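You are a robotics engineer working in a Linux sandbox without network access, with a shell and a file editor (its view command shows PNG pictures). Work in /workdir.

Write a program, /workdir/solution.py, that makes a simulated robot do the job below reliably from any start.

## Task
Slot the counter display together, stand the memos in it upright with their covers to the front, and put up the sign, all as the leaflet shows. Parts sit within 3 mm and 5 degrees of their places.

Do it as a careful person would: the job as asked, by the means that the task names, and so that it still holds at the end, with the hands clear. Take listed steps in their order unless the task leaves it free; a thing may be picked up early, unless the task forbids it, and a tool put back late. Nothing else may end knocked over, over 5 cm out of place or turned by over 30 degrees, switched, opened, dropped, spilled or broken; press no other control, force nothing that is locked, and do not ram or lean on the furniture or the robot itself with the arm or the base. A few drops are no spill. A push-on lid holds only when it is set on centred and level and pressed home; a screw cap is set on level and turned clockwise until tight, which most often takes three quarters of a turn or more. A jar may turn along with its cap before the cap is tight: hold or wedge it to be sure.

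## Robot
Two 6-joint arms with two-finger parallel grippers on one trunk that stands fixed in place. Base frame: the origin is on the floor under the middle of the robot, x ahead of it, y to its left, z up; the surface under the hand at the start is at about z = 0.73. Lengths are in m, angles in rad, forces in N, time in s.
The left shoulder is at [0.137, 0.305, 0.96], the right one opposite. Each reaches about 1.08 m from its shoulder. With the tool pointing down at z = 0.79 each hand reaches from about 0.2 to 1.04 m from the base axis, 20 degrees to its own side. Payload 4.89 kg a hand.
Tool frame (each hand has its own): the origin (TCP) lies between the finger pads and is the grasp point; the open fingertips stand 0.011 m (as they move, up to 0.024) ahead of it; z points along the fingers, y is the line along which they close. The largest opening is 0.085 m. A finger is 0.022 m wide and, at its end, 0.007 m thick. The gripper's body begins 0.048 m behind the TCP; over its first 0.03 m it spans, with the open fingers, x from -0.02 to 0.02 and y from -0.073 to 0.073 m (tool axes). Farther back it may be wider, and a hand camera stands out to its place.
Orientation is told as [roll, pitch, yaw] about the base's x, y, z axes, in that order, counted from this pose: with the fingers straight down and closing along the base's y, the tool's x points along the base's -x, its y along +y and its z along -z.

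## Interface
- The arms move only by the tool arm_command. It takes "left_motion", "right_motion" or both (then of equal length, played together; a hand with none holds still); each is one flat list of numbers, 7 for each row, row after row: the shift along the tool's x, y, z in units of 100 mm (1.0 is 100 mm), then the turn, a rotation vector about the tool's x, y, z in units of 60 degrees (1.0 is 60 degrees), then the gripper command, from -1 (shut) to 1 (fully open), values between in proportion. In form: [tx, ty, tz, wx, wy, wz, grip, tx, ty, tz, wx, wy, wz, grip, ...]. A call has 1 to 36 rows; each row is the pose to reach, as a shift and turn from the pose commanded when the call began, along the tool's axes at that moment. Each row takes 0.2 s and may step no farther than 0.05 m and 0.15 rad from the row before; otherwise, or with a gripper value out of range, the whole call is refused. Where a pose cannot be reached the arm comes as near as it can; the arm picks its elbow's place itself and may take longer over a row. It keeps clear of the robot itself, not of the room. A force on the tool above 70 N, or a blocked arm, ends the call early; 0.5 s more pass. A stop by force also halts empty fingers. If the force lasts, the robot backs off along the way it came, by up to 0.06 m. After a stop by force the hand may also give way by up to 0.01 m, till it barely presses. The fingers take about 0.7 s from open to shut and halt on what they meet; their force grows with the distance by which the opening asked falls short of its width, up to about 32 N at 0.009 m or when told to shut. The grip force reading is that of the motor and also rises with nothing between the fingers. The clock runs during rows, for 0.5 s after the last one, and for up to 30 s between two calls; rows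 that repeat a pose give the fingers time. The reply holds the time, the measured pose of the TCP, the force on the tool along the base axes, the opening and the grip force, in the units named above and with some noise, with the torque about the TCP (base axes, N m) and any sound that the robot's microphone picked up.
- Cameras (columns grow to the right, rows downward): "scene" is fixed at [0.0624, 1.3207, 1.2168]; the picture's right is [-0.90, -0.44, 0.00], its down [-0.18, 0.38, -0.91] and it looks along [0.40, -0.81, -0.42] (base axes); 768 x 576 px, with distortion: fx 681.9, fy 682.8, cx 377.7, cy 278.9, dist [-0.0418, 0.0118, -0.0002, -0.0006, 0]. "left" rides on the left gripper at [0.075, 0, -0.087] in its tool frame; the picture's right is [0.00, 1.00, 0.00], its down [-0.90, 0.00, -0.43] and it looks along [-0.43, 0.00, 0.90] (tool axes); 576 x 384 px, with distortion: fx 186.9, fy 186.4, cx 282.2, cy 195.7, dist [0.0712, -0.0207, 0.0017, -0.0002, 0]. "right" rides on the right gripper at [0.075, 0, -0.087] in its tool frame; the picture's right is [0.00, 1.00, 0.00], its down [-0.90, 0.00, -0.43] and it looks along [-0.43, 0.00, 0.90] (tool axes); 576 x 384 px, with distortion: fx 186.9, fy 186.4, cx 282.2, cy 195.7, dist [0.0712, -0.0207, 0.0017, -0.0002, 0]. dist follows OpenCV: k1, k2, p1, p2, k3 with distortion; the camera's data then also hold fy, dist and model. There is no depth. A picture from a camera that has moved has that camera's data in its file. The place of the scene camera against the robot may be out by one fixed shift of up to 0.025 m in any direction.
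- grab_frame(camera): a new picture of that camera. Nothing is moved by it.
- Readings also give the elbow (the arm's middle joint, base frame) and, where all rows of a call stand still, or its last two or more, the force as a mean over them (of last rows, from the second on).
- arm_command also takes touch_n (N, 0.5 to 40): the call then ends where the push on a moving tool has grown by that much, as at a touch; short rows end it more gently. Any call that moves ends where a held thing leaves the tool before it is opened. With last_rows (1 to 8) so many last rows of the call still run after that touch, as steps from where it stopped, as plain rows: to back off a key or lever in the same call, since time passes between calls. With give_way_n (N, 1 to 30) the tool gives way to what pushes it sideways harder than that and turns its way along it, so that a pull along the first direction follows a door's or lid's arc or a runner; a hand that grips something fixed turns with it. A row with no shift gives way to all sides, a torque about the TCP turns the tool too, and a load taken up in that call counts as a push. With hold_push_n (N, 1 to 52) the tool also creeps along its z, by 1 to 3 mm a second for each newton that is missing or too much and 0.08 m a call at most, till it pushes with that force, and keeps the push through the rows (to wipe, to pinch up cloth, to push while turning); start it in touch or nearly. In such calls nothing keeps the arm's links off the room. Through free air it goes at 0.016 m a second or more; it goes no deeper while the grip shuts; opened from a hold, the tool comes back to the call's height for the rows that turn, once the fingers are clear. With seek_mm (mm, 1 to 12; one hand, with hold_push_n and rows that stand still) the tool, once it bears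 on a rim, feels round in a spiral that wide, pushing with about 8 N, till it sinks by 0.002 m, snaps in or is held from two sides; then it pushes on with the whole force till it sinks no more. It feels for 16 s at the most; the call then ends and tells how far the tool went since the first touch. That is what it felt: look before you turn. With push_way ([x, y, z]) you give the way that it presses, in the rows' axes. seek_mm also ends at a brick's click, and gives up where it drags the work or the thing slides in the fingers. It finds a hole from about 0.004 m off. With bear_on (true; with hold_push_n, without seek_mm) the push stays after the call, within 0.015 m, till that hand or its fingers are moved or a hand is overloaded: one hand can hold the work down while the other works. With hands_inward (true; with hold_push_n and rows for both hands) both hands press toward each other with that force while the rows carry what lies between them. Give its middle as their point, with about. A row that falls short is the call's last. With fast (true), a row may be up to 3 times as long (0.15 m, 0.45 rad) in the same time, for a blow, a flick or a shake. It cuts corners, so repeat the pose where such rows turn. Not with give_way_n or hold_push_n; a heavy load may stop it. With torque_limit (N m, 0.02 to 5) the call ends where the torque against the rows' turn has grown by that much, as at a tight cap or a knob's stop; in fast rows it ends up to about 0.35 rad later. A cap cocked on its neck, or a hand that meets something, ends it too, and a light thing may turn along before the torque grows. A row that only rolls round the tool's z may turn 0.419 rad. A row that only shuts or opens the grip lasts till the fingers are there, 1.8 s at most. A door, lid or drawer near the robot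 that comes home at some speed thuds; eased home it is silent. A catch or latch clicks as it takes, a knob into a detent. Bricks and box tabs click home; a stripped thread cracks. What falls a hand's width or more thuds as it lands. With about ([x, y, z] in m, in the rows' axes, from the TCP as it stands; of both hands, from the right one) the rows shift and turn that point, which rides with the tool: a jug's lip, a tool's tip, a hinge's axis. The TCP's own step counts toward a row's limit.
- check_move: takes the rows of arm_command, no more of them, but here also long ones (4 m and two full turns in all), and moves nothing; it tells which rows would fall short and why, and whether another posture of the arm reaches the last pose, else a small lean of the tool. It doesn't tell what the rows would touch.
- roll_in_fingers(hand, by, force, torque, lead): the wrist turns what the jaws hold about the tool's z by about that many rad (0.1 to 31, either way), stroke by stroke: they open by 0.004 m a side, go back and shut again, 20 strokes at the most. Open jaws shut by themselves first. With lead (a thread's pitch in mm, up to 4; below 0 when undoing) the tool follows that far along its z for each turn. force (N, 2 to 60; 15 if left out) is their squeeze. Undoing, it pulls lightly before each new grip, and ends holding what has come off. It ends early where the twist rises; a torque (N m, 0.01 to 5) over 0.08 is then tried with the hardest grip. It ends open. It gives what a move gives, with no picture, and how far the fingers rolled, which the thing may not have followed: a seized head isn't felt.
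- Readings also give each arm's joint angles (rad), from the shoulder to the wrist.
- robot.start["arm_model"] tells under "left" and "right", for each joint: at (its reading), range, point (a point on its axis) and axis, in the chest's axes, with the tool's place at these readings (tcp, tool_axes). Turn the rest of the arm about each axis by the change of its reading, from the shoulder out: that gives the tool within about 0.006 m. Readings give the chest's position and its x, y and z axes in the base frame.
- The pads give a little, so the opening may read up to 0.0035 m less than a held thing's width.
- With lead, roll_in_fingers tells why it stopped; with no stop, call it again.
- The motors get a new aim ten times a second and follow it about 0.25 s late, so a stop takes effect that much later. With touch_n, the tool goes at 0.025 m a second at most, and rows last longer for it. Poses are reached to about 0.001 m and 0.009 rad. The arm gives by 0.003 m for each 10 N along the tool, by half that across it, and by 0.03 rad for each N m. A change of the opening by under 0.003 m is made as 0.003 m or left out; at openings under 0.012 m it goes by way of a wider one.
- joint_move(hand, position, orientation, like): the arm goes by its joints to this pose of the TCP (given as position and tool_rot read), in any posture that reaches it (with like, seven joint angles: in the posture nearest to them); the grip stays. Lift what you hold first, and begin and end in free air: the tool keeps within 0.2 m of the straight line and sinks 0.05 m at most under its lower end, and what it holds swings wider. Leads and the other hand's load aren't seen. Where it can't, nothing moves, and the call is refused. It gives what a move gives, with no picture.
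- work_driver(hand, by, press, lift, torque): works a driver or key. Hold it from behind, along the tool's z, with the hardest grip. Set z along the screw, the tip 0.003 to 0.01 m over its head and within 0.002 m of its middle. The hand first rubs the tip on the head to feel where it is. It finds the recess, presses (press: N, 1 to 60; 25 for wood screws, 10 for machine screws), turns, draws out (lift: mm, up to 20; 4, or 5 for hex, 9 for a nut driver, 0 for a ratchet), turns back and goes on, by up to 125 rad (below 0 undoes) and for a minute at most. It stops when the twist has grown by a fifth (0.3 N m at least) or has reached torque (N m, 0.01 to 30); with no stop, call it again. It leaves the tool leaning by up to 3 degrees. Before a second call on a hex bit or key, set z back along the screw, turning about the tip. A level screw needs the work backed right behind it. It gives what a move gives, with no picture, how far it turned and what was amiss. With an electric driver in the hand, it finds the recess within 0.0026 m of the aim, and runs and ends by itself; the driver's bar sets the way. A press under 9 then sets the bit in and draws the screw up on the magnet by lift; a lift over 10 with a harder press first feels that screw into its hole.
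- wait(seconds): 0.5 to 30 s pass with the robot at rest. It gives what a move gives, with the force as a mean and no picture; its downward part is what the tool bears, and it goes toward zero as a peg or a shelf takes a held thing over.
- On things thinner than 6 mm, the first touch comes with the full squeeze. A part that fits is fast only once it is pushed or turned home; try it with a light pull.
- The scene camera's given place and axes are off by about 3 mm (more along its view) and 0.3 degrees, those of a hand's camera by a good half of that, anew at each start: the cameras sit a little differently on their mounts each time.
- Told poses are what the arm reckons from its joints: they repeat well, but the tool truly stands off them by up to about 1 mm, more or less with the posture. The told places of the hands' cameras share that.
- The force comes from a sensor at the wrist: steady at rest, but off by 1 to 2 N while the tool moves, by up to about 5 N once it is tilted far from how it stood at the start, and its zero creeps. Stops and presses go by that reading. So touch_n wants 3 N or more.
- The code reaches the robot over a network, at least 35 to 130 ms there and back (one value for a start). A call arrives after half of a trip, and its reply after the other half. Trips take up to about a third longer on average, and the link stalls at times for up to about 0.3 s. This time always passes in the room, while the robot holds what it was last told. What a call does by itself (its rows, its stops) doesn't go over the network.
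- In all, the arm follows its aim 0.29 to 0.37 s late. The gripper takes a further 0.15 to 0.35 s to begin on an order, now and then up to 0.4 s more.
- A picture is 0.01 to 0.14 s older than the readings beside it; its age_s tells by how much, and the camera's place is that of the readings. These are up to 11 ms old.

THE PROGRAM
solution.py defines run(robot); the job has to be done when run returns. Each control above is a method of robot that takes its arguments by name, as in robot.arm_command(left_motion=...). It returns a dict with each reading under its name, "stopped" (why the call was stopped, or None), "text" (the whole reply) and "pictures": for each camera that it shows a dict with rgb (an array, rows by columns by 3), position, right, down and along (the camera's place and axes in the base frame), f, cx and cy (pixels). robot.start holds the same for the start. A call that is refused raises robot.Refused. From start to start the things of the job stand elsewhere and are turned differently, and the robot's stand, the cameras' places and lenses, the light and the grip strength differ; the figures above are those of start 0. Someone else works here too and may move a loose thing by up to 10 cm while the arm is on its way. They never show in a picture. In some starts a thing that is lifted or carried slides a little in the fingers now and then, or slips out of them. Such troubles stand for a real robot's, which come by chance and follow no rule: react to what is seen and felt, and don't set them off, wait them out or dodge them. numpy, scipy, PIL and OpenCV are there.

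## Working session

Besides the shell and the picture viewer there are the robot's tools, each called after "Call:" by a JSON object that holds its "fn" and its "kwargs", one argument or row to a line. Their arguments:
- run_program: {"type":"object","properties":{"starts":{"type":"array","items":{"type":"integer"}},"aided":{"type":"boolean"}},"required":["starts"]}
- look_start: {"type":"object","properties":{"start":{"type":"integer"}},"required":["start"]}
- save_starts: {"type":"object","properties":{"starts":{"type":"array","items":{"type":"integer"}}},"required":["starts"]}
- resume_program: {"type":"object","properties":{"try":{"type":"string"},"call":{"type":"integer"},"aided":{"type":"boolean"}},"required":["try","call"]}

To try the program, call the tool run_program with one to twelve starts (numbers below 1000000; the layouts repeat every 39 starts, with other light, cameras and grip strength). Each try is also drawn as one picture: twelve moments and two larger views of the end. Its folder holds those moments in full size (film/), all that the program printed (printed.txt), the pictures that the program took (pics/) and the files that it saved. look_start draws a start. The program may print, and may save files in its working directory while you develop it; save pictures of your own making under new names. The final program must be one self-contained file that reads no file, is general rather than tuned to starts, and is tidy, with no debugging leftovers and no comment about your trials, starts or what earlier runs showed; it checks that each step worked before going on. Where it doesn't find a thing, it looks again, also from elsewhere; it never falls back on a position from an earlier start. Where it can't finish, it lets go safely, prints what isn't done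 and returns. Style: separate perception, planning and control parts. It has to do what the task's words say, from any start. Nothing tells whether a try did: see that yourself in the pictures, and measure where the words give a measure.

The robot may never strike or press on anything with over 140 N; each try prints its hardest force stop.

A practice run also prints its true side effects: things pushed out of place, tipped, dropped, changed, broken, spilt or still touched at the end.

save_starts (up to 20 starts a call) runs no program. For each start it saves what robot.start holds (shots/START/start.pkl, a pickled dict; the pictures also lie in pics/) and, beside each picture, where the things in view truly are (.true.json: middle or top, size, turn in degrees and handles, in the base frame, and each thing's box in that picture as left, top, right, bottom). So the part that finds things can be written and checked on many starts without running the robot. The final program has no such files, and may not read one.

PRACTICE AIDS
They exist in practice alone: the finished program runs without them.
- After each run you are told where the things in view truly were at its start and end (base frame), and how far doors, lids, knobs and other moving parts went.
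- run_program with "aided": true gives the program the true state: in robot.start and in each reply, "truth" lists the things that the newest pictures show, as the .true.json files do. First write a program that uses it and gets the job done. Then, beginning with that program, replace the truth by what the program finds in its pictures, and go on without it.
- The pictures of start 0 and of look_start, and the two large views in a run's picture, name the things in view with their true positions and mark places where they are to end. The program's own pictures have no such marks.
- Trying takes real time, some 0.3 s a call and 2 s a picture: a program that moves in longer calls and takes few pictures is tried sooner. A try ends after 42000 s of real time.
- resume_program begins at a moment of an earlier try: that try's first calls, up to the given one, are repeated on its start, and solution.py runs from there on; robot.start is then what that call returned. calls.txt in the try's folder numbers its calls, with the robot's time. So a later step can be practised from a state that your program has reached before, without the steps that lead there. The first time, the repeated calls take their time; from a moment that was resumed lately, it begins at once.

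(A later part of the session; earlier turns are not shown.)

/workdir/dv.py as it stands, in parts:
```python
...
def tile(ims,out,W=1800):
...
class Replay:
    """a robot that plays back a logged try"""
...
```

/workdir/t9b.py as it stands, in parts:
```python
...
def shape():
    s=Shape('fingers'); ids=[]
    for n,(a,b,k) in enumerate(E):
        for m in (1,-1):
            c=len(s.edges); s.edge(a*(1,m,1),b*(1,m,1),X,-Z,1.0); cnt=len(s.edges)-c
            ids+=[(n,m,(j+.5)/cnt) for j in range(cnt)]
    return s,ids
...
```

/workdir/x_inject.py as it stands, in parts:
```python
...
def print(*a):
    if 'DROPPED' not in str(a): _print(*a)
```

```bash
cd /workdir && cat src/b_kit.py | sed -n 1,253p; cat src/g_control.py
```

```text
# ======================================================================================
# The kit: shapes of its parts, and their places as the leaflet shows them.
# A part's frame: x along its face, y through it from front to back, z up from its foot.
# ======================================================================================

TABLE_Z = 0.73
X, Y, Z = np.eye(3)


class Shape:
    """Solid boxes, sampled edges (each with the normals of its two faces) and coloured marks."""

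    def __init__(self, name, *spans):
        self.name = name
        self.boxes = Boxes.drawn(*spans)
        self.edges = np.zeros((0, 4, 3))
        self.marks = []

    @property
    def middle(self):
        return (self.edges[:, 0].min(0) + self.edges[:, 0].max(0)) / 2

    def edge(self, a, b, face, other_face, spacing=4.0):
        a, b = np.array(a, float), np.array(b, float)
        count = int(round(norm(b - a) / spacing))
        rows = [[(a + (b - a) * (k + 0.5) / count) * MM, unit(b - a), face, other_face] for k in range(count)]
        self.edges = np.concatenate([self.edges, np.reshape(rows, (-1, 4, 3))])
        return self

    def prism(self, outline, low, high, axis=1, spacing=4.0):
        """The edges of an anticlockwise outline that is drawn out along one axis."""
        def point(uv, w):
            return np.insert(np.array(uv, float), axis, w)

        ends = list(zip(outline, outline[1:] + outline[:1]))
        rims = [unit(point((b[1] - a[1], a[0] - b[0]), 0)) for a, b in ends]
        for k, (a, b) in enumerate(ends):
            for w, sign in ((low, -1), (high, 1)):
                self.edge(point(a, w), point(b, w), rims[k], point((0, 0), sign), spacing)
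            if rims[k] @ rims[k - 1] < 0.8:
                self.edge(point(a, low), point(a, high), rims[k], rims[k - 1], spacing)
        return self

    def block(self, x0, x1, y0, y1, z0, z1, spacing=4.0):
        return self.prism([(x0, z0), (x1, z0), (x1, z1), (x0, z1)], y0, y1, spacing=spacing)

    def mark(self, look, xs, ys, z, weight=1.0):
        """Points with this look from wherever they are seen (or seldom, with a weight below 0).

        A look is a colour, or "edge": one along x, or with a weight below 0 one along y.
        """
        self.marks.append((look, np.array(list(itertools.product(xs, ys, [z])), float) * MM, weight))
        return self


SLOTS_X = (-132, -44, 44, 132)
RAILS_YZ = ((-28.5, 12), (-9.5, 42), (9.5, 72), (28.5, 72))
POCKETS_X = (-88, 0, 88)
POCKETS_YZ = ((-19, 12), (0, 42), (19, 72))
SIGN_XYZ = (154, 0, 16)
TOP_STEP_Y = 25.8
COLUMNS = ("orange", "teal", "purple")


def base_shape():
    """Three steps, with four slots for the uprights and a hole for the sign."""
    end, side, low, high, slot, wall, hole = 164, 44.3, -11.7, 7.3, 2.3, 36.8, 4.3
    shape = Shape("base", (-end, end, -side, side, 0, 12), (-end, end, low, side, 0, 42),
                  (-end, end, high, side, 0, 72))
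    shape.prism([(-side, 0), (side, 0), (side, 72), (high, 72), (high, 42), (low, 42), (low, 12), (-side, 12)],
                -end, end, axis=0, spacing=6)
    stairs = [(-wall, 12), (low, 12), (low, 42), (high, 42), (high, 72), (wall, 72)]
    for x in SLOTS_X:
        for (a, b), face in zip(zip(stairs, stairs[1:]), itertools.cycle((Z, -Y))):
            for sign in (-1, 1):
                shape.edge((x + sign * slot, *a), (x + sign * slot, *b), face, face, 2.5)
        for y, z in (stairs[0], stairs[-1]):
            shape.edge((x - 1, y, z), (x + 1, y, z), Z, Z, 1)
    x, y = SIGN_XYZ[:2]
    for sign in (-1, 1):
        shape.edge((x + sign * hole, y - 3, 42), (x + sign * hole, y + 3, 42), Z, Z, 1.5)
        shape.edge((x - 3, y + sign * hole, 42), (x + 3, y + sign * hole, 42), Z, Z, 1.5)
    along = range(-156, 157, 24)
    shape.mark("walnut", along, (14, 37), 72).mark("walnut", along, (-37, 0, 37), 12)
    shape.mark("walnut", along, (52,), 72, -0.4).mark("walnut", along, (-52,), 12, -0.4)
    shape.mark("walnut", (-172, 172), (14, 37), 72, -0.3).mark("walnut", (-172, 172), (-37, -14), 12, -0.3)
    return shape.mark("edge", along, (side,), 72, 0.6).mark("edge", along, (-side,), 12, 0.4)


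def upright_shape():
    """A stepped plate with a notch for each rail."""
    shape = Shape("upright", (-36.5, -26, -2, 2, 0, 28), (-36.5, -31, -2, 2, 0, 46), (-26, -7, -2, 2, 0, 58),
                  (-20, -12, -2, 2, 0, 70), (-7, 36.5, -2, 2, 0, 88), (2, 36.5, -2, 2, 0, 106))
    shape.mark("birch", (-20, 0, 15, 30), (0,), 40).mark("birch", (5, 20, 32), (0,), 84)
    shape.mark("birch", (-46, 46), (0,), 40, -0.5).mark("edge", (8, 20, 32), (0,), 106, 0.6)
    return shape.prism([
        (-35.5, 0), (35.5, 0), (36.5, 1), (36.5, 104.3), (35, 106), (32.3, 106), (30.8, 104.3), (30.8, 88),
        (26.2, 88), (26.2, 104.3), (24.7, 106), (13.3, 106), (11.8, 104.3), (11.8, 88), (7.2, 88), (7.2, 103),
        (5.5, 105.7), (-6, 80), (-7.2, 74), (-7.2, 58), (-11.8, 58), (-11.8, 73), (-13.5, 75.7), (-25, 50),
        (-26.2, 44), (-26.2, 28), (-30.8, 28), (-30.8, 44.3), (-32.3, 46), (-35, 46), (-36.5, 44.3), (-36.5, 1),
    ], -2, 2, spacing=3)


def rail_shape(name, colour):
    """A strip with a notch for each upright."""
    outline = [(-144, 40), (-144, 1.5), (-142.5, 0)]
    for x in SLOTS_X:
        outline += [(x - 3.8, 0), (x - 2.3, 1.5), (x - 2.3, 20), (x + 2.3, 20), (x + 2.3, 1.5), (x + 3.8, 0)]
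    shape = Shape(name, (-144, 144, -2, 2, 0, 40))
    shape.prism(outline + [(142.5, 0), (144, 1.5), (144, 40)], -2, 2, spacing=4.5)
    for sign in (-1, 1):
        shape.edge((sign * 144, -1, 40), (sign * 144, 1, 40), Z, sign * X, 0.7)
    along = range(-135, 136, 30)
    shape.mark("edge", along, (0,), 40).mark(colour, along, (0,), 24, 3.0 if colour == "crimson" else 0.3)
    return shape.mark("crimson", (-155, 155), (0,), 24, -0.5)


def memo_shape():
    shape = Shape("memo", (-40.5, 40.5, -4, 4, 0, 127))
    shape.block(-35.5, 40.5, -4, 4, 0, 127)
    shape.mark("cover", (-25, 0, 30), (0,), 84).mark("cover", (-50, 50), (0,), 106, -0.4)
    shape.mark("edge", (-30, -10, 10, 33), (0,), 127).mark("plain", (-25, 0, 30), (0,), 127, 0.4)
    return shape.edge((40.5, -2.5, 127), (40.5, 2.5, 127), Z, X, 1)


def sign_shape():
    shape = Shape("sign", (-4, 4, -4, 4, 0, 122), (4, 54, -1, 1, 84, 120))
    shape.block(-4, 4, -4, 4, 0, 122, 3)
    return shape.block(4, 54, -1, 1, 84, 120, 3).mark("yellow", (15, 30, 45), (0,), 104)


def leaflet_shape():
    """An A3 sheet that leans back by 30 degrees on its stand."""
    slope, face = np.array([0, 0.5, 0.866]), np.array([0, -0.866, 0.5])
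    shape = Shape("leaflet", (-210, 210, 10, 190, 0, 6))
    sheet = Boxes.bars(np.zeros((1, 3)), 300 * MM * slope[None], X, np.array([210, 2]) * MM).at(pose(-3 * MM * face))
    shape.boxes = Boxes.join([shape.boxes, sheet])
    corners = [-210 * X, 210 * X, 210 * X + 297 * slope, -210 * X + 297 * slope]
    for a, b in zip(corners, corners[1:] + corners[:1]):
        shape.edge(a, b, face, face, 8)
    panels = (-165, -135, -65, -35, 35, 65, 135, 165)
    for xs, up, weight in ((panels, 218, 1), (panels, 135, 1), ((-130, -100, -75, 20, 90, 160), 48, 1),
                           ((-200, -185, -25, -5, 200), 48, -0.7), ((-203, -100, 0, 97, 203), 135, -0.7)):
        shape.mark("dark", xs, (up * slope[1],), up * slope[2], weight)
    return shape.mark("edge", range(-200, 201, 40), (297 * slope[1],), 297 * slope[2])


def rack_shape(name, slots, width, *spans):
    """A wooden rack with slots of this width across its first block."""
    shape = Shape(name, *spans)
    for span in spans:
        x0, x1, y0, y1, _, top = span
        shape.block(*span, spacing=6).mark("wood", (x0 + 8, 0, x1 - 8), (y0 + 8, y1 - 8), top, 0.5)
    x0, x1, _, _, _, top = spans[0]
    for y, side in itertools.product(slots, (-0.5, 0.5)):
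        shape.edge((x0, y + side * width, top), (x1, y + side * width, top), Z, Z, 8)
    return shape


BASE, UPRIGHT, MEMO, SIGN, LEAFLET = base_shape(), upright_shape(), memo_shape(), sign_shape(), leaflet_shape()
NAME_RAIL, RAIL = RAILS = rail_shape("name rail", "crimson"), rail_shape("rail", "plain")
UPRIGHT_SLOTS, RAIL_SLOTS = (60, 20, -20, -60), (-54, -18, 18, 54)
LONG_SLOTS, SHORT_SLOTS = (-84, -42, 0, 42, 84), (-63, -21, 21, 63)
UPRIGHT_RACK = rack_shape("upright rack", UPRIGHT_SLOTS, 4.6, (-31.6, 31.6, -76.4, 76.4, 0, 22),
                          (-20, 20, -112, -76.4, 0, 30.2))
RAIL_RACK = rack_shape("rail rack", RAIL_SLOTS, 4.8, (-109.2, 109.2, -70, 70, 0, 18.8))
LONG_RACK = rack_shape("long memo rack", LONG_SLOTS, 9, (-29.8, 29.8, -102.4, 102.4, 0, 30))
SHORT_RACK = rack_shape("short memo rack", SHORT_SLOTS, 9, (-29.8, 29.8, -81.4, 81.4, 0, 30))

TITLES = {MEMO: (range(-20, 21, 2), range(106, 127), 5), NAME_RAIL: (range(-36, 37, 3), range(18, 40), 8)}
# For parts that lie about: a colour with its weight and where it shows (xs, zs), and the pale print on the
# front (-1) and the back (1) as (side, x0, x1, z0, z1, paleness).
COATS = {UPRIGHT: ("birch", 0.3, (-20, 0, 25), (10, 32, 54)), SIGN: ("yellow", 0.3, (15, 30, 45), (92, 112)),
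         NAME_RAIL: ("crimson", 0.5, range(-135, 136, 30), (10, 30)), RAIL: ("plain", 0.1, range(-135, 136, 30), (20,)),
         MEMO: ("cover", 0.5, (-25, 0, 30), (10, 45, 80, 115))}
PRINTS = {MEMO: ((-1, -26, 28, 112, 119, 0.3), (-1, 11, 33, 9, 16, 0.5), (1, -11, 15, 9, 19, 0.5)),
          NAME_RAIL: ((-1, -34, 34, 25, 33, 0.5),)}
RACK_PLAY = {UPRIGHT: spread(0.8, 0.4, 0.1, 1.2, 0.1, 0.3), SIGN: spread(0.7, 0.7, 0.3, 2.5, 2.5, 4),
             NAME_RAIL: spread(1, 0.4, 0.1, 2, 0.03, 0.2), RAIL: spread(1, 0.4, 0.1, 2, 0.03, 0.2),
             MEMO: spread(1, 0.6, 0.1, 1.2, 0.1, 0.5)}
RACK_SEATS = {
    UPRIGHT_RACK: [(UPRIGHT, standing(0, y * MM, 6 * MM)) for y in UPRIGHT_SLOTS]
    + [(SIGN, standing(0, -96.5 * MM, 8.5 * MM, -90 * DEG))],
    RAIL_RACK: [(NAME_RAIL if y < -50 else RAIL, standing(0, y * MM, 6 * MM)) for y in RAIL_SLOTS],
    LONG_RACK: [(MEMO, standing(0, y * MM, 6 * MM)) for y in LONG_SLOTS],
    SHORT_RACK: [(MEMO, standing(0, y * MM, 6 * MM)) for y in SHORT_SLOTS],
}

WIDEST = 0.085
CAMERA_PLACE = np.array([0.075, 0, -0.087])


def finger_tip(opening):
    """How far the fingertips stand ahead of the TCP, in millimetres."""
    return 24 - 57 + np.sqrt(57 ** 2 - (opening / MM / 2 - 6.2) ** 2)


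def gripper_boxes(opening, with_camera=True):
    """The gripper in the tool frame."""
    w, tip = opening / MM / 2, finger_tip(opening)
    spans = [(-20, 20, -25, 25, -75, -48), (-30, 30, -43, 43, -95, -68), (-39, 39, -39, 39, -145, -88),
             (-57, -28, -18, 18, -120, -78)]
    if with_camera:
        spans += [(30, 101, -16, 16, -132, -96), (78, 96, -16, 16, -96, -82)]
    starts, ends, halves = [], [], []
    for s in (-1, 1):
        spans += [(-11, 11, s * w, s * (w + 6.5), tip - 37.5, tip),
                  (-7.5, 7.5, s * w, s * (w + 13.3), tip - 45, tip - 6)]
        inner, outer = (0, s * (w + 7), tip - 44), (0, s * (w + 24), tip - 50)
        starts += [inner, outer, inner]
        ends += [(0, s * 13, -77), (0, s * (58 + w / 4), -72 - w / 2.5), outer]
        halves += [(19.5, 7), (14, 7.5), (8, 6)]
    starts, ends = np.array(starts) * MM, np.array(ends) * MM
    beyond = unit(ends - starts) * 6 * MM
    return Boxes.join([Boxes.drawn(*spans), Boxes.bars(starts - beyond, ends + beyond, X, np.array(halves) * MM)])


def gripper_outline():
    """Edges of the wide open gripper that its own camera sees against the room: pads, inner links and body."""
    shape = Shape("gripper")
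    ends = (((10.3, 43.6, 7.4), (10.3, 49, 8)), ((10.3, 49.5, 6.6), (10.3, 49.5, 1.6)),
            ((-10.8, 42.6, 3.5), (-10.8, 42.6, -24.5)), ((-4.7, 41.9, 8.6), (8.3, 41.9, 8.6)),
            ((18.9, 29, -50.4), (18.9, 20.4, -60.4)), ((10.6, 9, -49.4), (10.6, 14, -49.4)))
    for (a, b), side in itertools.product(ends, (-1, 1)):
        shape.edge(np.multiply(a, (1, side, 1)), np.multiply(b, (1, side, 1)), X, -Z, 1)
    return shape


class Body:
    """A thing in the room: its shape, its pose on whatever carries it, and its play about its seat there."""

    def __init__(self, shape, local, parent=None, play=None):
        self.shape, self.local, self.parent = shape, local, parent
        self.seat, self.play = local, play
        self.colour = None
        self.origin = None  # for a part that has been taken: its rack, with its seat and play there

    @property
    def pose(self):
        return self.local if self.parent is None else self.parent.pose @ self.local

    @property
    def boxes(self):
        return self.shape.boxes.at(self.pose)

    def lineage(self):
        return [self] + (self.parent.lineage() if self.parent else [])

    def put(self, parent, seat, play):
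        """Give this body a seat on another carrier, or with none in the room."""
        self.parent, self.local, self.seat, self.play = parent, seat, seat, play


# ======================================================================================
# Control
# ======================================================================================

ROW_SHIFT, ROW_TURN, MOST_ROWS = 0.04, 0.13, 36
THINNEST = 0.0008
RESTING, WORKING, WATCHING = "resting", "working", "watching"


class Trouble(Exception):
    """A move or a check did not go as planned."""


class Hand:
    """One arm: where it is told to be, where it reads itself to be, and what it holds."""

    def __init__(self, side, start):
        self.side = side
        self.arm = Arm(start["arm_model"][side], np.array(start["chest position"]))
        self.mount = Mount(spread(1.8, 1.8, 2.5, 0.18, 0.18, 0.18))
        self.frame = Body(None, np.eye(4))
        self.load, self.duty = None, RESTING
        self.read(start)
        self.aim, self.asked = self.pose, self.opening

    @property
    def pose(self):
        return self.frame.local

    @property
    def joints(self):
        return self.arm.joints(self.pose)

    def read(self, reply):
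        turn = Rotation.from_euler("xyz", reply[self.side + "_tool_rot"]).as_matrix() @ FINGERS_DOWN
        self.frame.local = pose(reply[self.side + "_position"], turn)
        self.opening = float(np.clip(reply[self.side + "_grip_width"], 0, WIDEST))

    def tool(self, loaded=True):
        """The gripper, with what it holds, in the tool frame."""
        load = [self.load.shape.boxes.at(self.load.local)] if loaded and self.load else []
        return Boxes.join([gripper_boxes(max(self.opening, self.asked)), *load])

    def pick(self):
        """How the hand holds its load."""
        return Pick(self, self.load, inv(self.load.local))

    def boxes(self, round_gripper, round_arm, at=None):
        """The gripper and the arm with these margins, where they are or at one or several tool poses."""
        at = self.pose if at is None else at
        return Boxes.join([gripper_boxes(self.opening).grown(round_gripper).at(at),
                           self.arm.links(self.arm.joints(at)).grown(round_arm)])


class Rig:
    """The robot's controls: rows of poses, the grip and the cameras."""

    def __init__(self, robot):
        self.robot = robot
        self.hands = [Hand(side, robot.start) for side in ("left", "right")]
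        self.scene_mount = Mount(spread(15, 15, 15, 0.4, 0.4, 0.4))
        self.calibrated = False
        self.dither = np.random.default_rng(0)

    def other(self, hand):
        return self.hands[hand is self.hands[0]]

    def view(self, hand, picture, firm=False):
        """A picture from a hand's camera, or with no hand from the scene camera."""
        mount = hand.mount if hand else self.scene_mount
        if self.calibrated:
            turn = 0.1 if hand else 0.03
            play = spread(0.5, 0.3, 0.3, 0.04, 0.04, 0.04) if firm else spread(1.3, 1.3, 1.3, turn, turn, turn)
            mount = Mount(play, mount.local, firm)
        boxes = [gripper_boxes(h.opening, with_camera=False).at(h.pose).grown(0.0007) if h is hand
                 else h.boxes(0.0015, 0.006) for h in self.hands]
        return View(picture, mount, Boxes.join(boxes))

    def look(self, hand=None, firm=False):
        camera = hand.side if hand else "scene"
        return self.view(hand, self.robot.grab_frame(camera=camera)["pictures"][camera], firm)

    def follow(self, hand, poses, opening=None, **options):
        """Lead the tool through the poses, one row each. Returns why it was stopped, if it was."""
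        hand.asked = hand.asked if opening is None else opening
        grip = float(np.clip(2 * hand.asked / WIDEST - 1, -1, 1))
        for first in range(0, len(poses), MOST_ROWS):
            batch = poses[first:first + MOST_ROWS]
            steps = [twist(inv(hand.aim) @ T) for T in batch]
            rows = [float(v) for s in steps for v in (*s[:3] / 0.1, *s[3:] / (60 * DEG), grip)]
            try:
                reply = self.robot.arm_command(**{hand.side + "_motion": rows}, **options)
            except self.robot.Refused as refusal:
                raise Trouble(f"a move was refused ({refusal})") from None
            for each in self.hands:
                each.read(reply)
            miss = twist(inv(hand.pose) @ batch[-1])
            astray = reply["stopped"] or norm(miss[:3]) > 0.004 or norm(miss[3:]) > 0.03
            hand.aim = hand.pose if astray else batch[-1]
            for each in self.hands:
                if each.load and each.opening < THINNEST:
                    raise Trouble(f"the {each.load.shape.name} has left the fingers")
            if reply["stopped"]:
                note('stopped', reply["stopped"], _force(hand))
                return reply["stopped"]
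            if astray and any("out of reach" in name for name in reply):
                raise Trouble("the arm has fallen short of its aim")
        return None

    def go(self, hand, goal, step=ROW_SHIFT, **options):
        """Move the tool straight to a pose."""
        return self.follow(hand, line(hand.aim, goal, step, ROW_TURN), **options)

    def swing(self, hand, postures):
        """Move the arm through joint postures. If it is stopped, it goes back a little along the way it came."""
        poses = []
        for a, b in zip([hand.arm.joints(hand.aim)] + postures, postures):
            fine = hand.arm.tool(np.linspace(a, b, 41))
            steps = np.array([twist(D) for D in inv(fine[:-1]) @ fine[1:]])
            rows = 40 * max(norm(steps[:, :3], axis=1).max() / ROW_SHIFT, norm(steps[:, 3:], axis=1).max() / ROW_TURN)
            poses += list(hand.arm.tool(np.linspace(a, b, int(rows) + 2)[1:]))
        stopped = self.follow(hand, poses)
        if stopped:
            reached = np.argmin([norm(twist(inv(hand.pose) @ T) / ([ROW_SHIFT] * 3 + [ROW_TURN] * 3)) for T in poses])
            for T in poses[:reached][:-5:-1]:
                self.go(hand, T)
        return stopped

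    def grip(self, hand, opening):
        """Open or shut the fingers where the hand is."""
        self.follow(hand, [hand.aim] * 4, opening)

    def settle(self, hand, goal, misfit, tries=8):
        """Bring the tool so near a pose that the misfit of its reading is under 1.

        The arm comes to rest on a coarse grid of poses, so the aim is varied a little from try to try.
        """
        self.go(hand, goal, 0.02)
        bias, most = np.zeros(6), spread(2, 2, 2, 0.7, 0.7, 0.7)
        for k in range(tries):
            if misfit(hand.pose) < 1 + 0.15 * k:
                break
            bias = np.clip(bias + 0.5 * twist(inv(hand.pose) @ goal), -most, most)
            self.go(hand, goal @ untwist(bias + self.dither.uniform(-1, 1, 6) * spread(0.7, 0.3, 0, 0.15, 0.1, 0.1)))
        note('settle', k, misfit(hand.pose))

    def lower(self, hand, depth, touch):
        """Let the tool slowly straight down until it meets something. Returns whether it did."""
        return bool(self.go(hand, shifted(hand.aim, -depth * UP), 0.0015, touch_n=touch))

    def rub(self, hand, across, force):
        """Push straight down while the tool goes a little to and fro, then lift it. Returns how low it got."""
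        poses = [shifted(hand.aim, k * MM * across) for k in (0, 0, 0, 1, 2, 3, 3, 1, -1, -2, -3, -3, -1, 0, 0, 0)]
        self.follow(hand, poses, hold_push_n=force, push_way=(-UP @ hand.aim[:3, :3]).tolist())
        lowest = hand.aim = hand.pose
        self.go(hand, shifted(lowest, 0.02 * UP), 0.01)
        hand.aim = hand.pose
        return lowest[2, 3]
```

```bash
cd /workdir && grep -n "" runs/032_start407/notes.txt | grep -E "\[(36[0-9]|37[0-9]|38[0-9]|39[0-9])\]" | cut -c1-220 | head -70; echo; grep -E "TROUBLE|DROP|lost part|fallen|==" runs/032_start430/notes.txt | cut -c1-260 | head -60
```

```text
277:[360] pressed right 14 at -105.58 felt 1.90 [-0.2  0.3  1. ]
278:[364] track base 0.79 1454 [ 0.06 -0.22 -0.03] | 0.78 494 [-0.3 -0.2  0.1] | 0.76 530 [-0.   0.8 -0.1] | 0.79 738 [ 0.   0.1 -2.3]
279:[364] locate rail 0.75 0.71 0.66 0.66 0.32 0.66 [-0.01 -0.16 -0.06 -0.28  0.01 -0.01] 0.74/114 0.73/102 0.78/92
280:[364] sits rail 0.75 [ 0.01 -0.    0.72] 1.17 [-1.32  0.16 -0.04]
281:[364] STATE 
282:[364] == rail 2 left [ -5.04   0.    46.01   0.   140.    -0.  ]
283:[368] track rail rack 0.51 218 [12.29  0.67 -0.15] | 0.36 492 [ 0.  -0.1  0. ]
284:[368] stands 0.54/454 0.67/79 0.90/8 0.00/0 0.39/74 0.52/145
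285:[370] track rail rack 0.47 235 [16.71 -0.32 -0.01] | 0.33 470 [-0.   0.2 -0.2]
286:[370] lean [ 0.8   0.04 -0.03 -6.67 -0.01  0.11]
287:[374] settle 2 0.79
288:[375] gripped 4.10 [-4.7 -2.1  1.5] [ 0.77  0.25  0.64 -0.29 -0.1   0.27]
289:[377] track rail rack 0.48 199 [0.13 0.23 0.04] | 0.36 325 [-0.   0.2 -0.1]
290:[377] lifted [-5.5 -1.6  0. ] 0.40 325 0.36 325
291:[378] watcher [  87.84 -229.55  132.07]
292:[382] track base 0.73 1478 [-0.27 -0.26  0.  ] | 0.69 585 [ 0.1  0.2 -0. ] | 0.69 543 [-0.3 -0.2 -0.4] | 0.78 659 [-0.1 -0.  -2.1]
293:[382] stands 0.33/502 0.74/892 0.67/485 0.61/675 0.73/1478 0.44/271
294:[382] locate rail 0.48 0.43 [-0.32  0.29  0.34 -0.27  0.38 -0.01] 0.87/47 0.40/227 0.48/97
295:[382] locate rail 0.49 0.46 0.15 0.14 0.14 0.13 0.17 0.14 0.15 0.15 0.12 0.32 0.19 0.15 0.45 0.42 0.09 0.35 0.08 0.41 0.22 0.32 0.12 0.17 0.19 0.15 0.16 0.15 0.19 0.16 [-0.01  0.04  0.13 -0.06  0.16  0.06] 0.89/49 0.
296:[382] held 1.87 [-0.02  0.   -0.05  0.01 -0.01  0.01]
297:[386] track base 0.73 1278 [-0.16  0.22 -0.03] | 0.73 487 [ 0.1  0.1 -0. ] | 0.70 542 [-0.3 -0.4 -0.4] | 0.77 537 [ 0.  -0.  -1.2]
298:[386] stands 0.41/502 0.76/791 0.68/427 0.60/668 0.73/1278 0.43/251
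299:[386] locate rail 0.50 0.48 [-0.11 -0.09 -0.11  0.08 -0.04  0.04] 0.88/46 0.47/224 0.39/83
300:[386] locate rail 0.50 0.45 0.18 0.12 0.15 0.13 0.17 0.15 0.15 0.15 0.16 0.21 0.15 0.15 0.46 0.41 0.13 0.34 0.15 0.41 0.18 0.27 0.19 0.20 0.21 0.21 0.18 0.20 0.16 0.08 [-0.2  -0.02 -0.   -0.02  0.   -0.  ] 0.88/46 0.
301:[386] held 0.47 [ 0.02 -0.   -0.05 -0.03 -0.02 -0.  ]
302:[389] settle 2 0.78
303:[389] aimed (0, 0) [-0.33  0.11 -1.08  0.24 -0.06 -0.14]
304:[393] track base 0.72 1177 [ 0.54 -0.07  0.01] | 0.74 454 [ 0.1 -0.   0.1] | 0.67 507 [-0.  -0.4 -0.2] | 0.75 451 [-0.3  0.1 -1.4]
305:[393] locate rail 0.56 0.51 [-1.01 -0.01  0.31  0.03  0.48  0.16] 0.88/44 0.52/199 0.45/66
306:[393] locate rail 0.56 0.51 0.17 0.17 0.16 0.15 0.16 0.16 0.15 0.16 0.14 0.40 0.14 0.45 0.52 0.47 0.06 0.42 0.12 0.47 0.18 0.33 0.18 0.16 0.17 0.17 0.16 0.10 0.15 0.13 [-0.51 -0.04  0.06 -0.07  0.1   0.01] 0.91/44 0.
307:[393] held 2.42 [-0.15 -0.01 -0.01 -0.08  0.   -0.01]
308:[393] slid 28.00 [-1.58 -0.14 30.48  0.21  0.63  0.08] [-0.2  1.4  4.1] 2.42
309:[394] stopped stopped in row 11 (left hand): the force on the tool changed by as much as was asked; the commanded pose now lies on the row's line, as far along as the tool got [1.3 1.4 1.2]
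310:[397] track base 0.72 1055 [ 0.18  0.03 -0.02] | 0.75 409 [0.1 0.1 0.1] | 0.68 433 [ 0.3 -0.2 -0.3] | 0.75 385 [-0.5  0.1 -1.1]
311:[397] locate rail 0.36 0.53 [-0.41  0.02  1.21  0.08  2.28 -0.  ] 0.81/42 0.55/178 0.39/47
312:[397] locate rail 0.56 0.52 0.18 0.17 0.18 0.17 0.21 0.18 0.15 0.13 0.13 0.31 0.15 0.28 0.52 0.48 0.10 0.49 0.16 0.48 0.19 0.24 0.13 0.13 0.16 0.12 0.16 0.15 0.18 0.17 [-0.5   0.03 -0.02  0.08 -0.04 -0.01] 0.81/42 0.
313:[397] held 6.89 [0.02 0.01 0.05 0.09 0.02 0.01]
314:[397] slid 14.00 [-1.17 -0.02 21.97  0.36  2.38  0.14] [1.3 1.4 1.2] 6.89

[67] == upright 1 right [ 19.     0.   101.85   0.   180.     0.  ]
[111] == upright 2 right [ 10.     0.   101.85   0.   180.     0.  ]
[157] == upright 3 right [ 10.     0.   101.85   0.   180.     0.  ]
[169] TROUBLE upright 3 the upright has left the fingers
[169] DROP upright [808.05 -14.71 887.46   0.26   0.39 113.1 ]
[188] fallen upright 0.35 0.32 0.31 0.31 0.29 | 0.36/0.36 0.31/0.32 0.32/0.31 0.34/0.33 0.34/0.33 0.38/0.37 0.39/0.39 0.33/0.34 0.33/0.31 0.10/0.08 -0.07/-0.05 -0.06/-0.04
[188] lost part 0.39 0.19 [ 873.28 -163.87  770.72   32.68  -82.78   27.37]
[205] fallen upright 0.37 0.36 0.36 0.33 0.33 | 0.36/0.37 0.35/0.35 0.41/0.40 0.35/0.35 0.38/0.36 0.34/0.34 0.34/0.35 0.33/0.33 0.36/0.36 0.36/0.36 0.40/0.40 0.39/0.40
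[205] lost part 0.40 0.17 [ 793.49 -221.79  770.72  -34.7    78.43   34.69]
[205] TROUBLE upright 3 the part is not to be found
[224] fallen upright 0.34 0.30 0.29 0.28 0.28 | 0.34/0.34 0.41/0.31 0.30/0.30 0.21/0.31 0.18/0.28 0.25/0.24 0.36/0.27 0.27/0.27 0.19/0.28 0.23/0.21 0.19/0.11 0.23/0.24
[224] lost part 0.31 0.16 [938.7  163.28 731.84  -6.27  -6.14 128.04]
[241] fallen upright 0.39 0.32 0.31 0.31 0.30 | 0.39/0.39 0.34/0.34 0.39/0.39 0.35/0.35 0.32/0.32 0.42/0.32 0.31/0.31 0.20/0.30 0.33/0.33 0.41/0.31 0.29/0.29 0.23/0.33
[241] lost part 0.32 0.17 [939.3  164.28 730.93  -6.03  -6.83 128.75]
[241] TROUBLE upright 3 the part is not to be found
[260] fallen upright 0.43 0.30 0.27 0.25 0.24 | 0.49/0.48 0.12/0.10 0.00/0.01 0.10/0.12 0.23/0.23 0.05/0.04 -0.01/-0.02 0.29/0.28 0.22/0.21 0.33/0.31 0.12/0.13 0.38/0.40
[260] lost part 0.48 0.16 [ 819.89 -108.33  752.05   26.76 -125.14  105.04]
[277] fallen upright 0.39 0.36 0.34 0.33 0.31 | 0.32/0.35 0.56/0.49 0.42/0.39 0.30/0.38 0.35/0.36 0.33/0.34 0.33/0.32 0.36/0.35 0.42/0.45 0.45/0.38 0.44/0.41 0.27/0.34
[277] lost part 0.49 0.16 [ 632.68 -166.    753.29   -0.39   -0.4   177.5 ]
[277] TROUBLE upright 3 the part is not to be found
[295] fallen upright 0.40 0.33 0.30 0.29 0.28 | 0.46/0.46 0.01/-0.01 -0.01/-0.01 0.07/0.09 0.33/0.34 0.33/0.33 0.32/0.31 0.35/0.34 0.30/0.30 0.32/0.32 0.03/0.03 0.26/0.26
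[295] lost part 0.46 0.18 [ 820.11 -108.94  754.26   27.84 -125.95  103.16]
[312] fallen upright 0.37 0.36 0.35 0.33 0.29 | 0.35/0.37 0.50/0.42 0.39/0.37 0.27/0.35 0.35/0.35 0.30/0.29 0.39/0.40 0.36/0.36 0.34/0.37 0.33/0.26 0.25/0.22 -0.05/0.03
[312] lost part 0.42 0.17 [ 629.8  -159.3   758.09   -3.33   -6.89  170.88]
[312] TROUBLE upright 3 the part is not to be found
[330] fallen upright 0.39 0.32 0.29 0.27 0.26 | 0.42/0.42 0.36/0.35 0.35/0.35 0.42/0.43 0.33/0.32 0.32/0.32 0.32/0.32 0.32/0.32 0.19/0.29 0.27/0.27 0.37/0.27 0.30/0.30
[330] lost part 0.43 0.19 [ 863.39 -167.73  773.68   38.58  -85.85   31.72]
[347] fallen upright 0.40 0.39 0.35 0.31 0.29 | 0.39/0.40 0.39/0.39 0.37/0.37 0.36/0.36 0.40/0.40 0.33/0.33 0.38/0.38 0.36/0.36 0.24/0.34 0.30/0.29 0.40/0.30 0.31/0.31
[347] lost part 0.40 0.17 [885.94 204.53 788.27  48.7   77.15 -28.57]
[347] TROUBLE upright 3 the part is not to be found
[366] fallen upright 0.28 0.28 0.27 0.27 0.25 | 0.28/0.28 0.16/0.06 0.17/0.17 0.19/0.28 0.27/0.27 0.25/0.25 0.28/0.28 0.29/0.29 0.17/0.26 0.18/0.18 0.30/0.21 0.29/0.29
[366] lost part 0.21 0.20 [930.77 195.1  746.04  -7.8  -20.19 130.26]
[385] fallen upright 0.32 0.29 0.29 0.28 0.28 | 0.34/0.33 0.29/0.30 0.29/0.29 0.32/0.33 0.31/0.30 0.30/0.30 0.28/0.29 0.30/0.30 0.29/0.29 0.32/0.33 0.27/0.27 0.27/0.27
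[385] lost part 0.33 0.16 [881.92 203.19 787.09  53.25  75.7  -22.3 ]
[385] TROUBLE upright 3 the part is not to be found
[403] fallen upright 0.36 0.30 0.29 0.27 0.26 | 0.35/0.36 0.11/0.06 -0.11/-0.11 -0.05/-0.01 0.20/0.30 0.03/0.03 0.28/0.18 0.29/0.29 0.34/0.32 -0.00/-0.02 0.09/0.10 0.28/0.31
[403] lost part 0.36 0.17 [ 826.55 -115.91  783.78    1.24 -153.43   84.84]
[420] fallen upright 0.36 0.33 0.33 0.33 0.31 | 0.37/0.36 0.35/0.35 0.37/0.38 0.38/0.37 0.33/0.34 0.32/0.32 0.29/0.29 0.28/0.28 0.31/0.33 0.40/0.32 0.30/0.28 0.22/0.29
[420] lost part 0.32 0.17 [ 813.09 -203.    745.35  -18.88   -4.92   57.71]
[420] TROUBLE upright 3 the part is not to be found
[438] fallen upright 0.31 0.31 0.30 0.27 0.26 | 0.22/0.32 0.02/0.02 0.15/0.06 -0.01/-0.01 0.21/0.31 0.02/0.02 0.16/0.06 -0.01/-0.01 0.21/0.30 0.23/0.21 0.32/0.24 0.25/0.26
[438] lost part 0.24 0.15 [ 646.79 -159.13  729.16    3.59    3.82  156.6 ]
[455] fallen upright 0.36 0.32 0.32 0.31 0.31 | 0.34/0.35 0.35/0.35 0.41/0.39 0.36/0.36 0.31/0.32 0.35/0.35 0.35/0.34 0.33/0.32 0.30/0.30 0.29/0.28 0.27/0.28 0.29/0.29
[455] lost part 0.39 0.17 [ 799.59 -229.4   770.06  -41.38   71.13   49.89]
[455] TROUBLE upright 3 the part is not to be found
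[474] fallen upright 0.32 0.29 0.29 0.26 0.25 | 0.38/0.36 -0.01/-0.02 -0.10/-0.09 -0.05/-0.03 0.34/0.29 0.23/0.21 0.17/0.21 0.14/0.16 0.18/0.28 -0.01/-0.02 0.10/0.00 0.05/0.06
[474] lost part 0.36 0.14 [ 817.42 -106.39  743.03   24.31 -119.13  115.64]
[491] fallen upright 0.33 0.31 0.29 0.28 0.27 | 0.42/0.41 0.38/0.37 0.11/0.13 0.30/0.32 0.34/0.34 0.27/0.27 0.30/0.31 0.32/0.32 0.19/0.29 0.28/0.28 0.37/0.27 0.28/0.28
[491] lost part 0.41 0.17 [ 718.26  212.03  765.49   99.33   58.72 -110.04]
[491] TROUBLE upright 3 the part is not to be found
[509] fallen upright 0.41 0.37 0.31 0.30 0.29 | 0.52/0.52 0.02/-0.00 -0.05/-0.04 -0.01/0.02 0.39/0.39 0.38/0.38 0.40/0.40 0.38/0.38 0.37/0.37 0.34/0.34 0.28/0.28 0.30/0.30
[509] lost part 0.52 0.18 [ 820.96 -110.18  757.99   28.74 -128.75   98.3 ]
[509] == upright 3 left [  18.71    0.    101.86 -179.89    0.      6.28]
[572] DROP upright [ 801.1  -112.57  757.99   28.74 -128.75   98.3 ]
[573] TROUBLE upright 4 no hand can bring the part to its seat
[592] fallen upright 0.64 0.58 0.57 0.50 0.43 | 0.69/0.65 0.31/0.26 0.18/0.22 0.11/0.16 0.69/0.65 0.23/0.17 0.17/0.22 0.24/0.30 0.69/0.65 0.13/0.07 0.08/0.12 0.08/0.13
[592] lost part 0.65 0.17 [ 813.5  -115.09  743.03    7.74 -129.    115.41]
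[592] == upright 4 right [  0.   -12.98  20.   -69.28  69.28  69.28]
[644] == name rail left [ -0.55   0.    47.83 179.89  -0.     6.28]
[689] == rail 1 left [ -1.63   0.    47.67   0.   168.     0.  ]
```

```bash
cd /workdir && cat t87.py; sed -n '/^\[509\]/,/^\[644\]/p' runs/032_start430/notes.txt | cut -c1-200 | grep -vE "locate|held|settle|stands|track" | head -50; grep -E "found|place" runs/032_start430/notes.txt | head -10 | cut -c1-250; export OMP_NUM_THREADS=1; python3 t87.py 032_start430 1.0 171 173 174 176 179 182 185 188
```

```text
from dv import *
import sys
f=sys.argv[1]; rp=Replay('runs/'+f); ims=[]
for k in map(int,sys.argv[3:]):
    im=cv2.imread(rp.index[k]); s=float(sys.argv[2]); im=cv2.resize(im,None,fx=s,fy=s,interpolation=cv2.INTER_CUBIC); cv2.putText(im,str(k),(5,20),0,.7,(0,0,255),2); ims.append(im)
tile(ims,'v/a.jpg',W=1740)
[509] fallen upright 0.41 0.37 0.31 0.30 0.29 | 0.52/0.52 0.02/-0.00 -0.05/-0.04 -0.01/0.02 0.39/0.39 0.38/0.38 0.40/0.40 0.38/0.38 0.37/0.37 0.34/0.34 0.28/0.28 0.30/0.30
[509] sits upright 0.18 [-0.37  0.24  0.13] 0.14 [-0.16 -0.   -0.36]
[509] lost part 0.52 0.18 [ 820.96 -110.18  757.99   28.74 -128.75   98.3 ]
[509] == upright 3 left [  18.71    0.    101.86 -179.89    0.      6.28]
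[514] lean [-0.07  0.   -0.    1.57 -0.    0.14]
[521] gripped 4.00 [-0.3  0.1  0. ] [-0.74 -0.06  0.51  0.12  0.27  0.01]
[523] lifted [ 0.2  0.5 -0.5] 0.69 370 0.67 364
[524] watcher [ 38.84 319.69 223.91]
[541] aimed (0, 0) [-0.89 -0.96 -0.18  0.07 -0.04  0.19]
[545] slid 45.00 [-0.81 -0.2  46.56  0.27 -1.47  0.41] [0.1 0.3 3.8] 0.21
[549] slid 22.00 [ 0.39 -0.3  25.43  0.19 -1.14  0.54] [0.  0.6 3.9] 2.01
[553] slid 22.00 [ 0.17 -0.34 22.37  0.17 -1.02  0.66] [-0.4  0.5  4.5] 0.61
[557] slid 11.00 [ 0.32 -0.56 10.85  0.17 -1.27  0.68] [ 1.5 -1.9  3.9] 0.30
[561] slid -4.00 [-0.09 -0.42 -0.14  0.1   0.03  0.7 ] [-1.   1.1  8.2] 0.42
[566] sits upright 0.66 [-0.05 -0.17  0.22] 0.27 [-0.01  0.11  0.35]
[566] STATE 
[566] drag right [ 821.6  -161.8   769.48  170.76   56.92    0.  ] [-19.86  -2.39  -0.  ]
[571] stopped stopped in row 6 (right hand): the force on the tool changed by as much as was asked; the commanded pose now lies on the row's line, as far along as the tool got [ 0.8 -0.3  0.9]
[572] DROP upright [ 801.1  -112.57  757.99   28.74 -128.75   98.3 ]
[573] TROUBLE upright 4 no hand can bring the part to its seat
[573] STATE 
[592] fallen upright 0.64 0.58 0.57 0.50 0.43 | 0.69/0.65 0.31/0.26 0.18/0.22 0.11/0.16 0.69/0.65 0.23/0.17 0.17/0.22 0.24/0.30 0.69/0.65 0.13/0.07 0.08/0.12 0.08/0.13
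[592] sits upright 0.17 [ 0.12 -0.35  0.14] 0.18 [ 0.23  0.06 -0.39]
[592] lost part 0.65 0.17 [ 813.5  -115.09  743.03    7.74 -129.    115.41]
[592] == upright 4 right [  0.   -12.98  20.   -69.28  69.28  69.28]
[596] loose 0.71 [-0.05  0.07  0.36  1.61  0.36 -0.03]
[600] gripped 73.30 [ 0.  -0.5  0.3] [-0.44  0.33 -0.3  -0.03 -0.04  0.15]
[601] handover [ 745.64  -19.74 1053.05  -41.56   79.81    3.94] [  18.42    0.    101.89 -179.56    0.     12.56]
[610] gripped 4.00 [0.2 0.1 0.3] [-0.19  0.24 -0.25  0.11 -0.22  0.19]
[614] watcher [-34.35 244.68 198.82]
[623] aimed (0, 0) [ 0.12 -0.26 -0.36  0.04 -0.05 -0.14]
[627] slid 45.00 [-0.22  0.07 47.84  0.11 -1.29  0.02] [ 0.7 -0.6  5. ] 0.24
[631] slid 22.00 [ 0.63 -0.12 23.05  0.08 -1.6   0.05] [ 1.5 -0.9  5.2] 0.31
[635] slid 11.00 [ 0.81 -0.51 10.43 -0.17 -1.59 -0.14] [ 2.2 -1.4  5. ] 0.62
[639] slid -4.00 [ 0.31 -0.41 -0.4  -0.21 -0.08 -0.26] [ 1.7 -1.2 11.3] 1.05
[19] place rail rack 0.62/0.61(965,236,-50) 0.46/0.51(932,275,-50) 0.27/0.47(885,169,129) 0.46/0.45(997,198,-50) 0.25/0.41(872,186,132) 0.23/0.41(918,128,128)
[19] place long memo rack 0.65/0.68(560,-192,44) 0.66/0.68(564,-188,-135) 0.50/0.66(555,-344,69) 0.51/0.65(557,-340,-110) 0.49/0.64(518,-325,-110) 0.50/0.63(516,-330,69)
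[19] place short memo rack 0.62/0.79(536,-337,69) 0.63/0.78(538,-332,-110) 0.48/0.63(498,-318,-110) 0.44/0.61(577,-347,-109) 0.45/0.61(575,-352,69) 0.50/0.60(496,-323,69)
[19] place upright rack 0.52/0.63(723,53,-63) 0.36/0.55(736,25,117) 0.38/0.54(686,35,-63) 0.29/0.54(724,58,-75) 0.31/0.53(709,65,-52) 0.32/0.52(701,9,115)
[19] place base 0.66/0.48(831,-39,53) 0.31/0.41(796,-14,-126) 0.37/0.37(810,-67,53) 0.21/0.37(781,-11,-110) 0.30/0.36(816,-30,44) 0.16/0.35(748,-76,-123)
[19] place leaflet 0.46/0.73(869,-162,-138) 0.35/0.52(878,-177,-132) 0.29/0.40(927,-270,7)
[50] found ra [967. 238. -50.] 0.46 lo [ 563. -191. -135.] 0.65 sh [ 537. -335. -110.] 0.58 up [724.  53. -63.] 0.62 ba [831. -41.  53.] 0.73 le [ 868. -164. -139.] 0.46
[205] TROUBLE upright 3 the part is not to be found
[241] TROUBLE upright 3 the part is not to be found
[277] TROUBLE upright 3 the part is not to be foundTraceback (most recent call last):
  File "/workdir/t87.py", line 5, in <module>
    im=cv2.imread(rp.index[k]); s=float(sys.argv[2]); im=cv2.resize(im,None,fx=s,fy=s,interpolation=cv2.INTER_CUBIC); cv2.putText(im,str(k),(5,20),0,.7,(0,0,255),2); ims.append(im)
                  ~~~~~~~~^^^
KeyError: 171
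```

```bash
cd /workdir && export OMP_NUM_THREADS=1; python3 - <<'E'
from dv import *
rp=Replay('runs/032_start430'); ks=[k for k in rp.index if 169<k<=188]; print(ks)
ims=[]
for k in ks:
    im=cv2.imread(rp.index[k]); im=cv2.resize(im,(576,int(576*im.shape[0]/im.shape[1]))); cv2.putText(im,str(k),(5,20),0,.7,(0,0,255),2); ims.append(im)
tile(ims,'v/a.jpg',W=1740)
E
```

```text
[173, 175, 176, 178, 181, 183, 185, 188]
```

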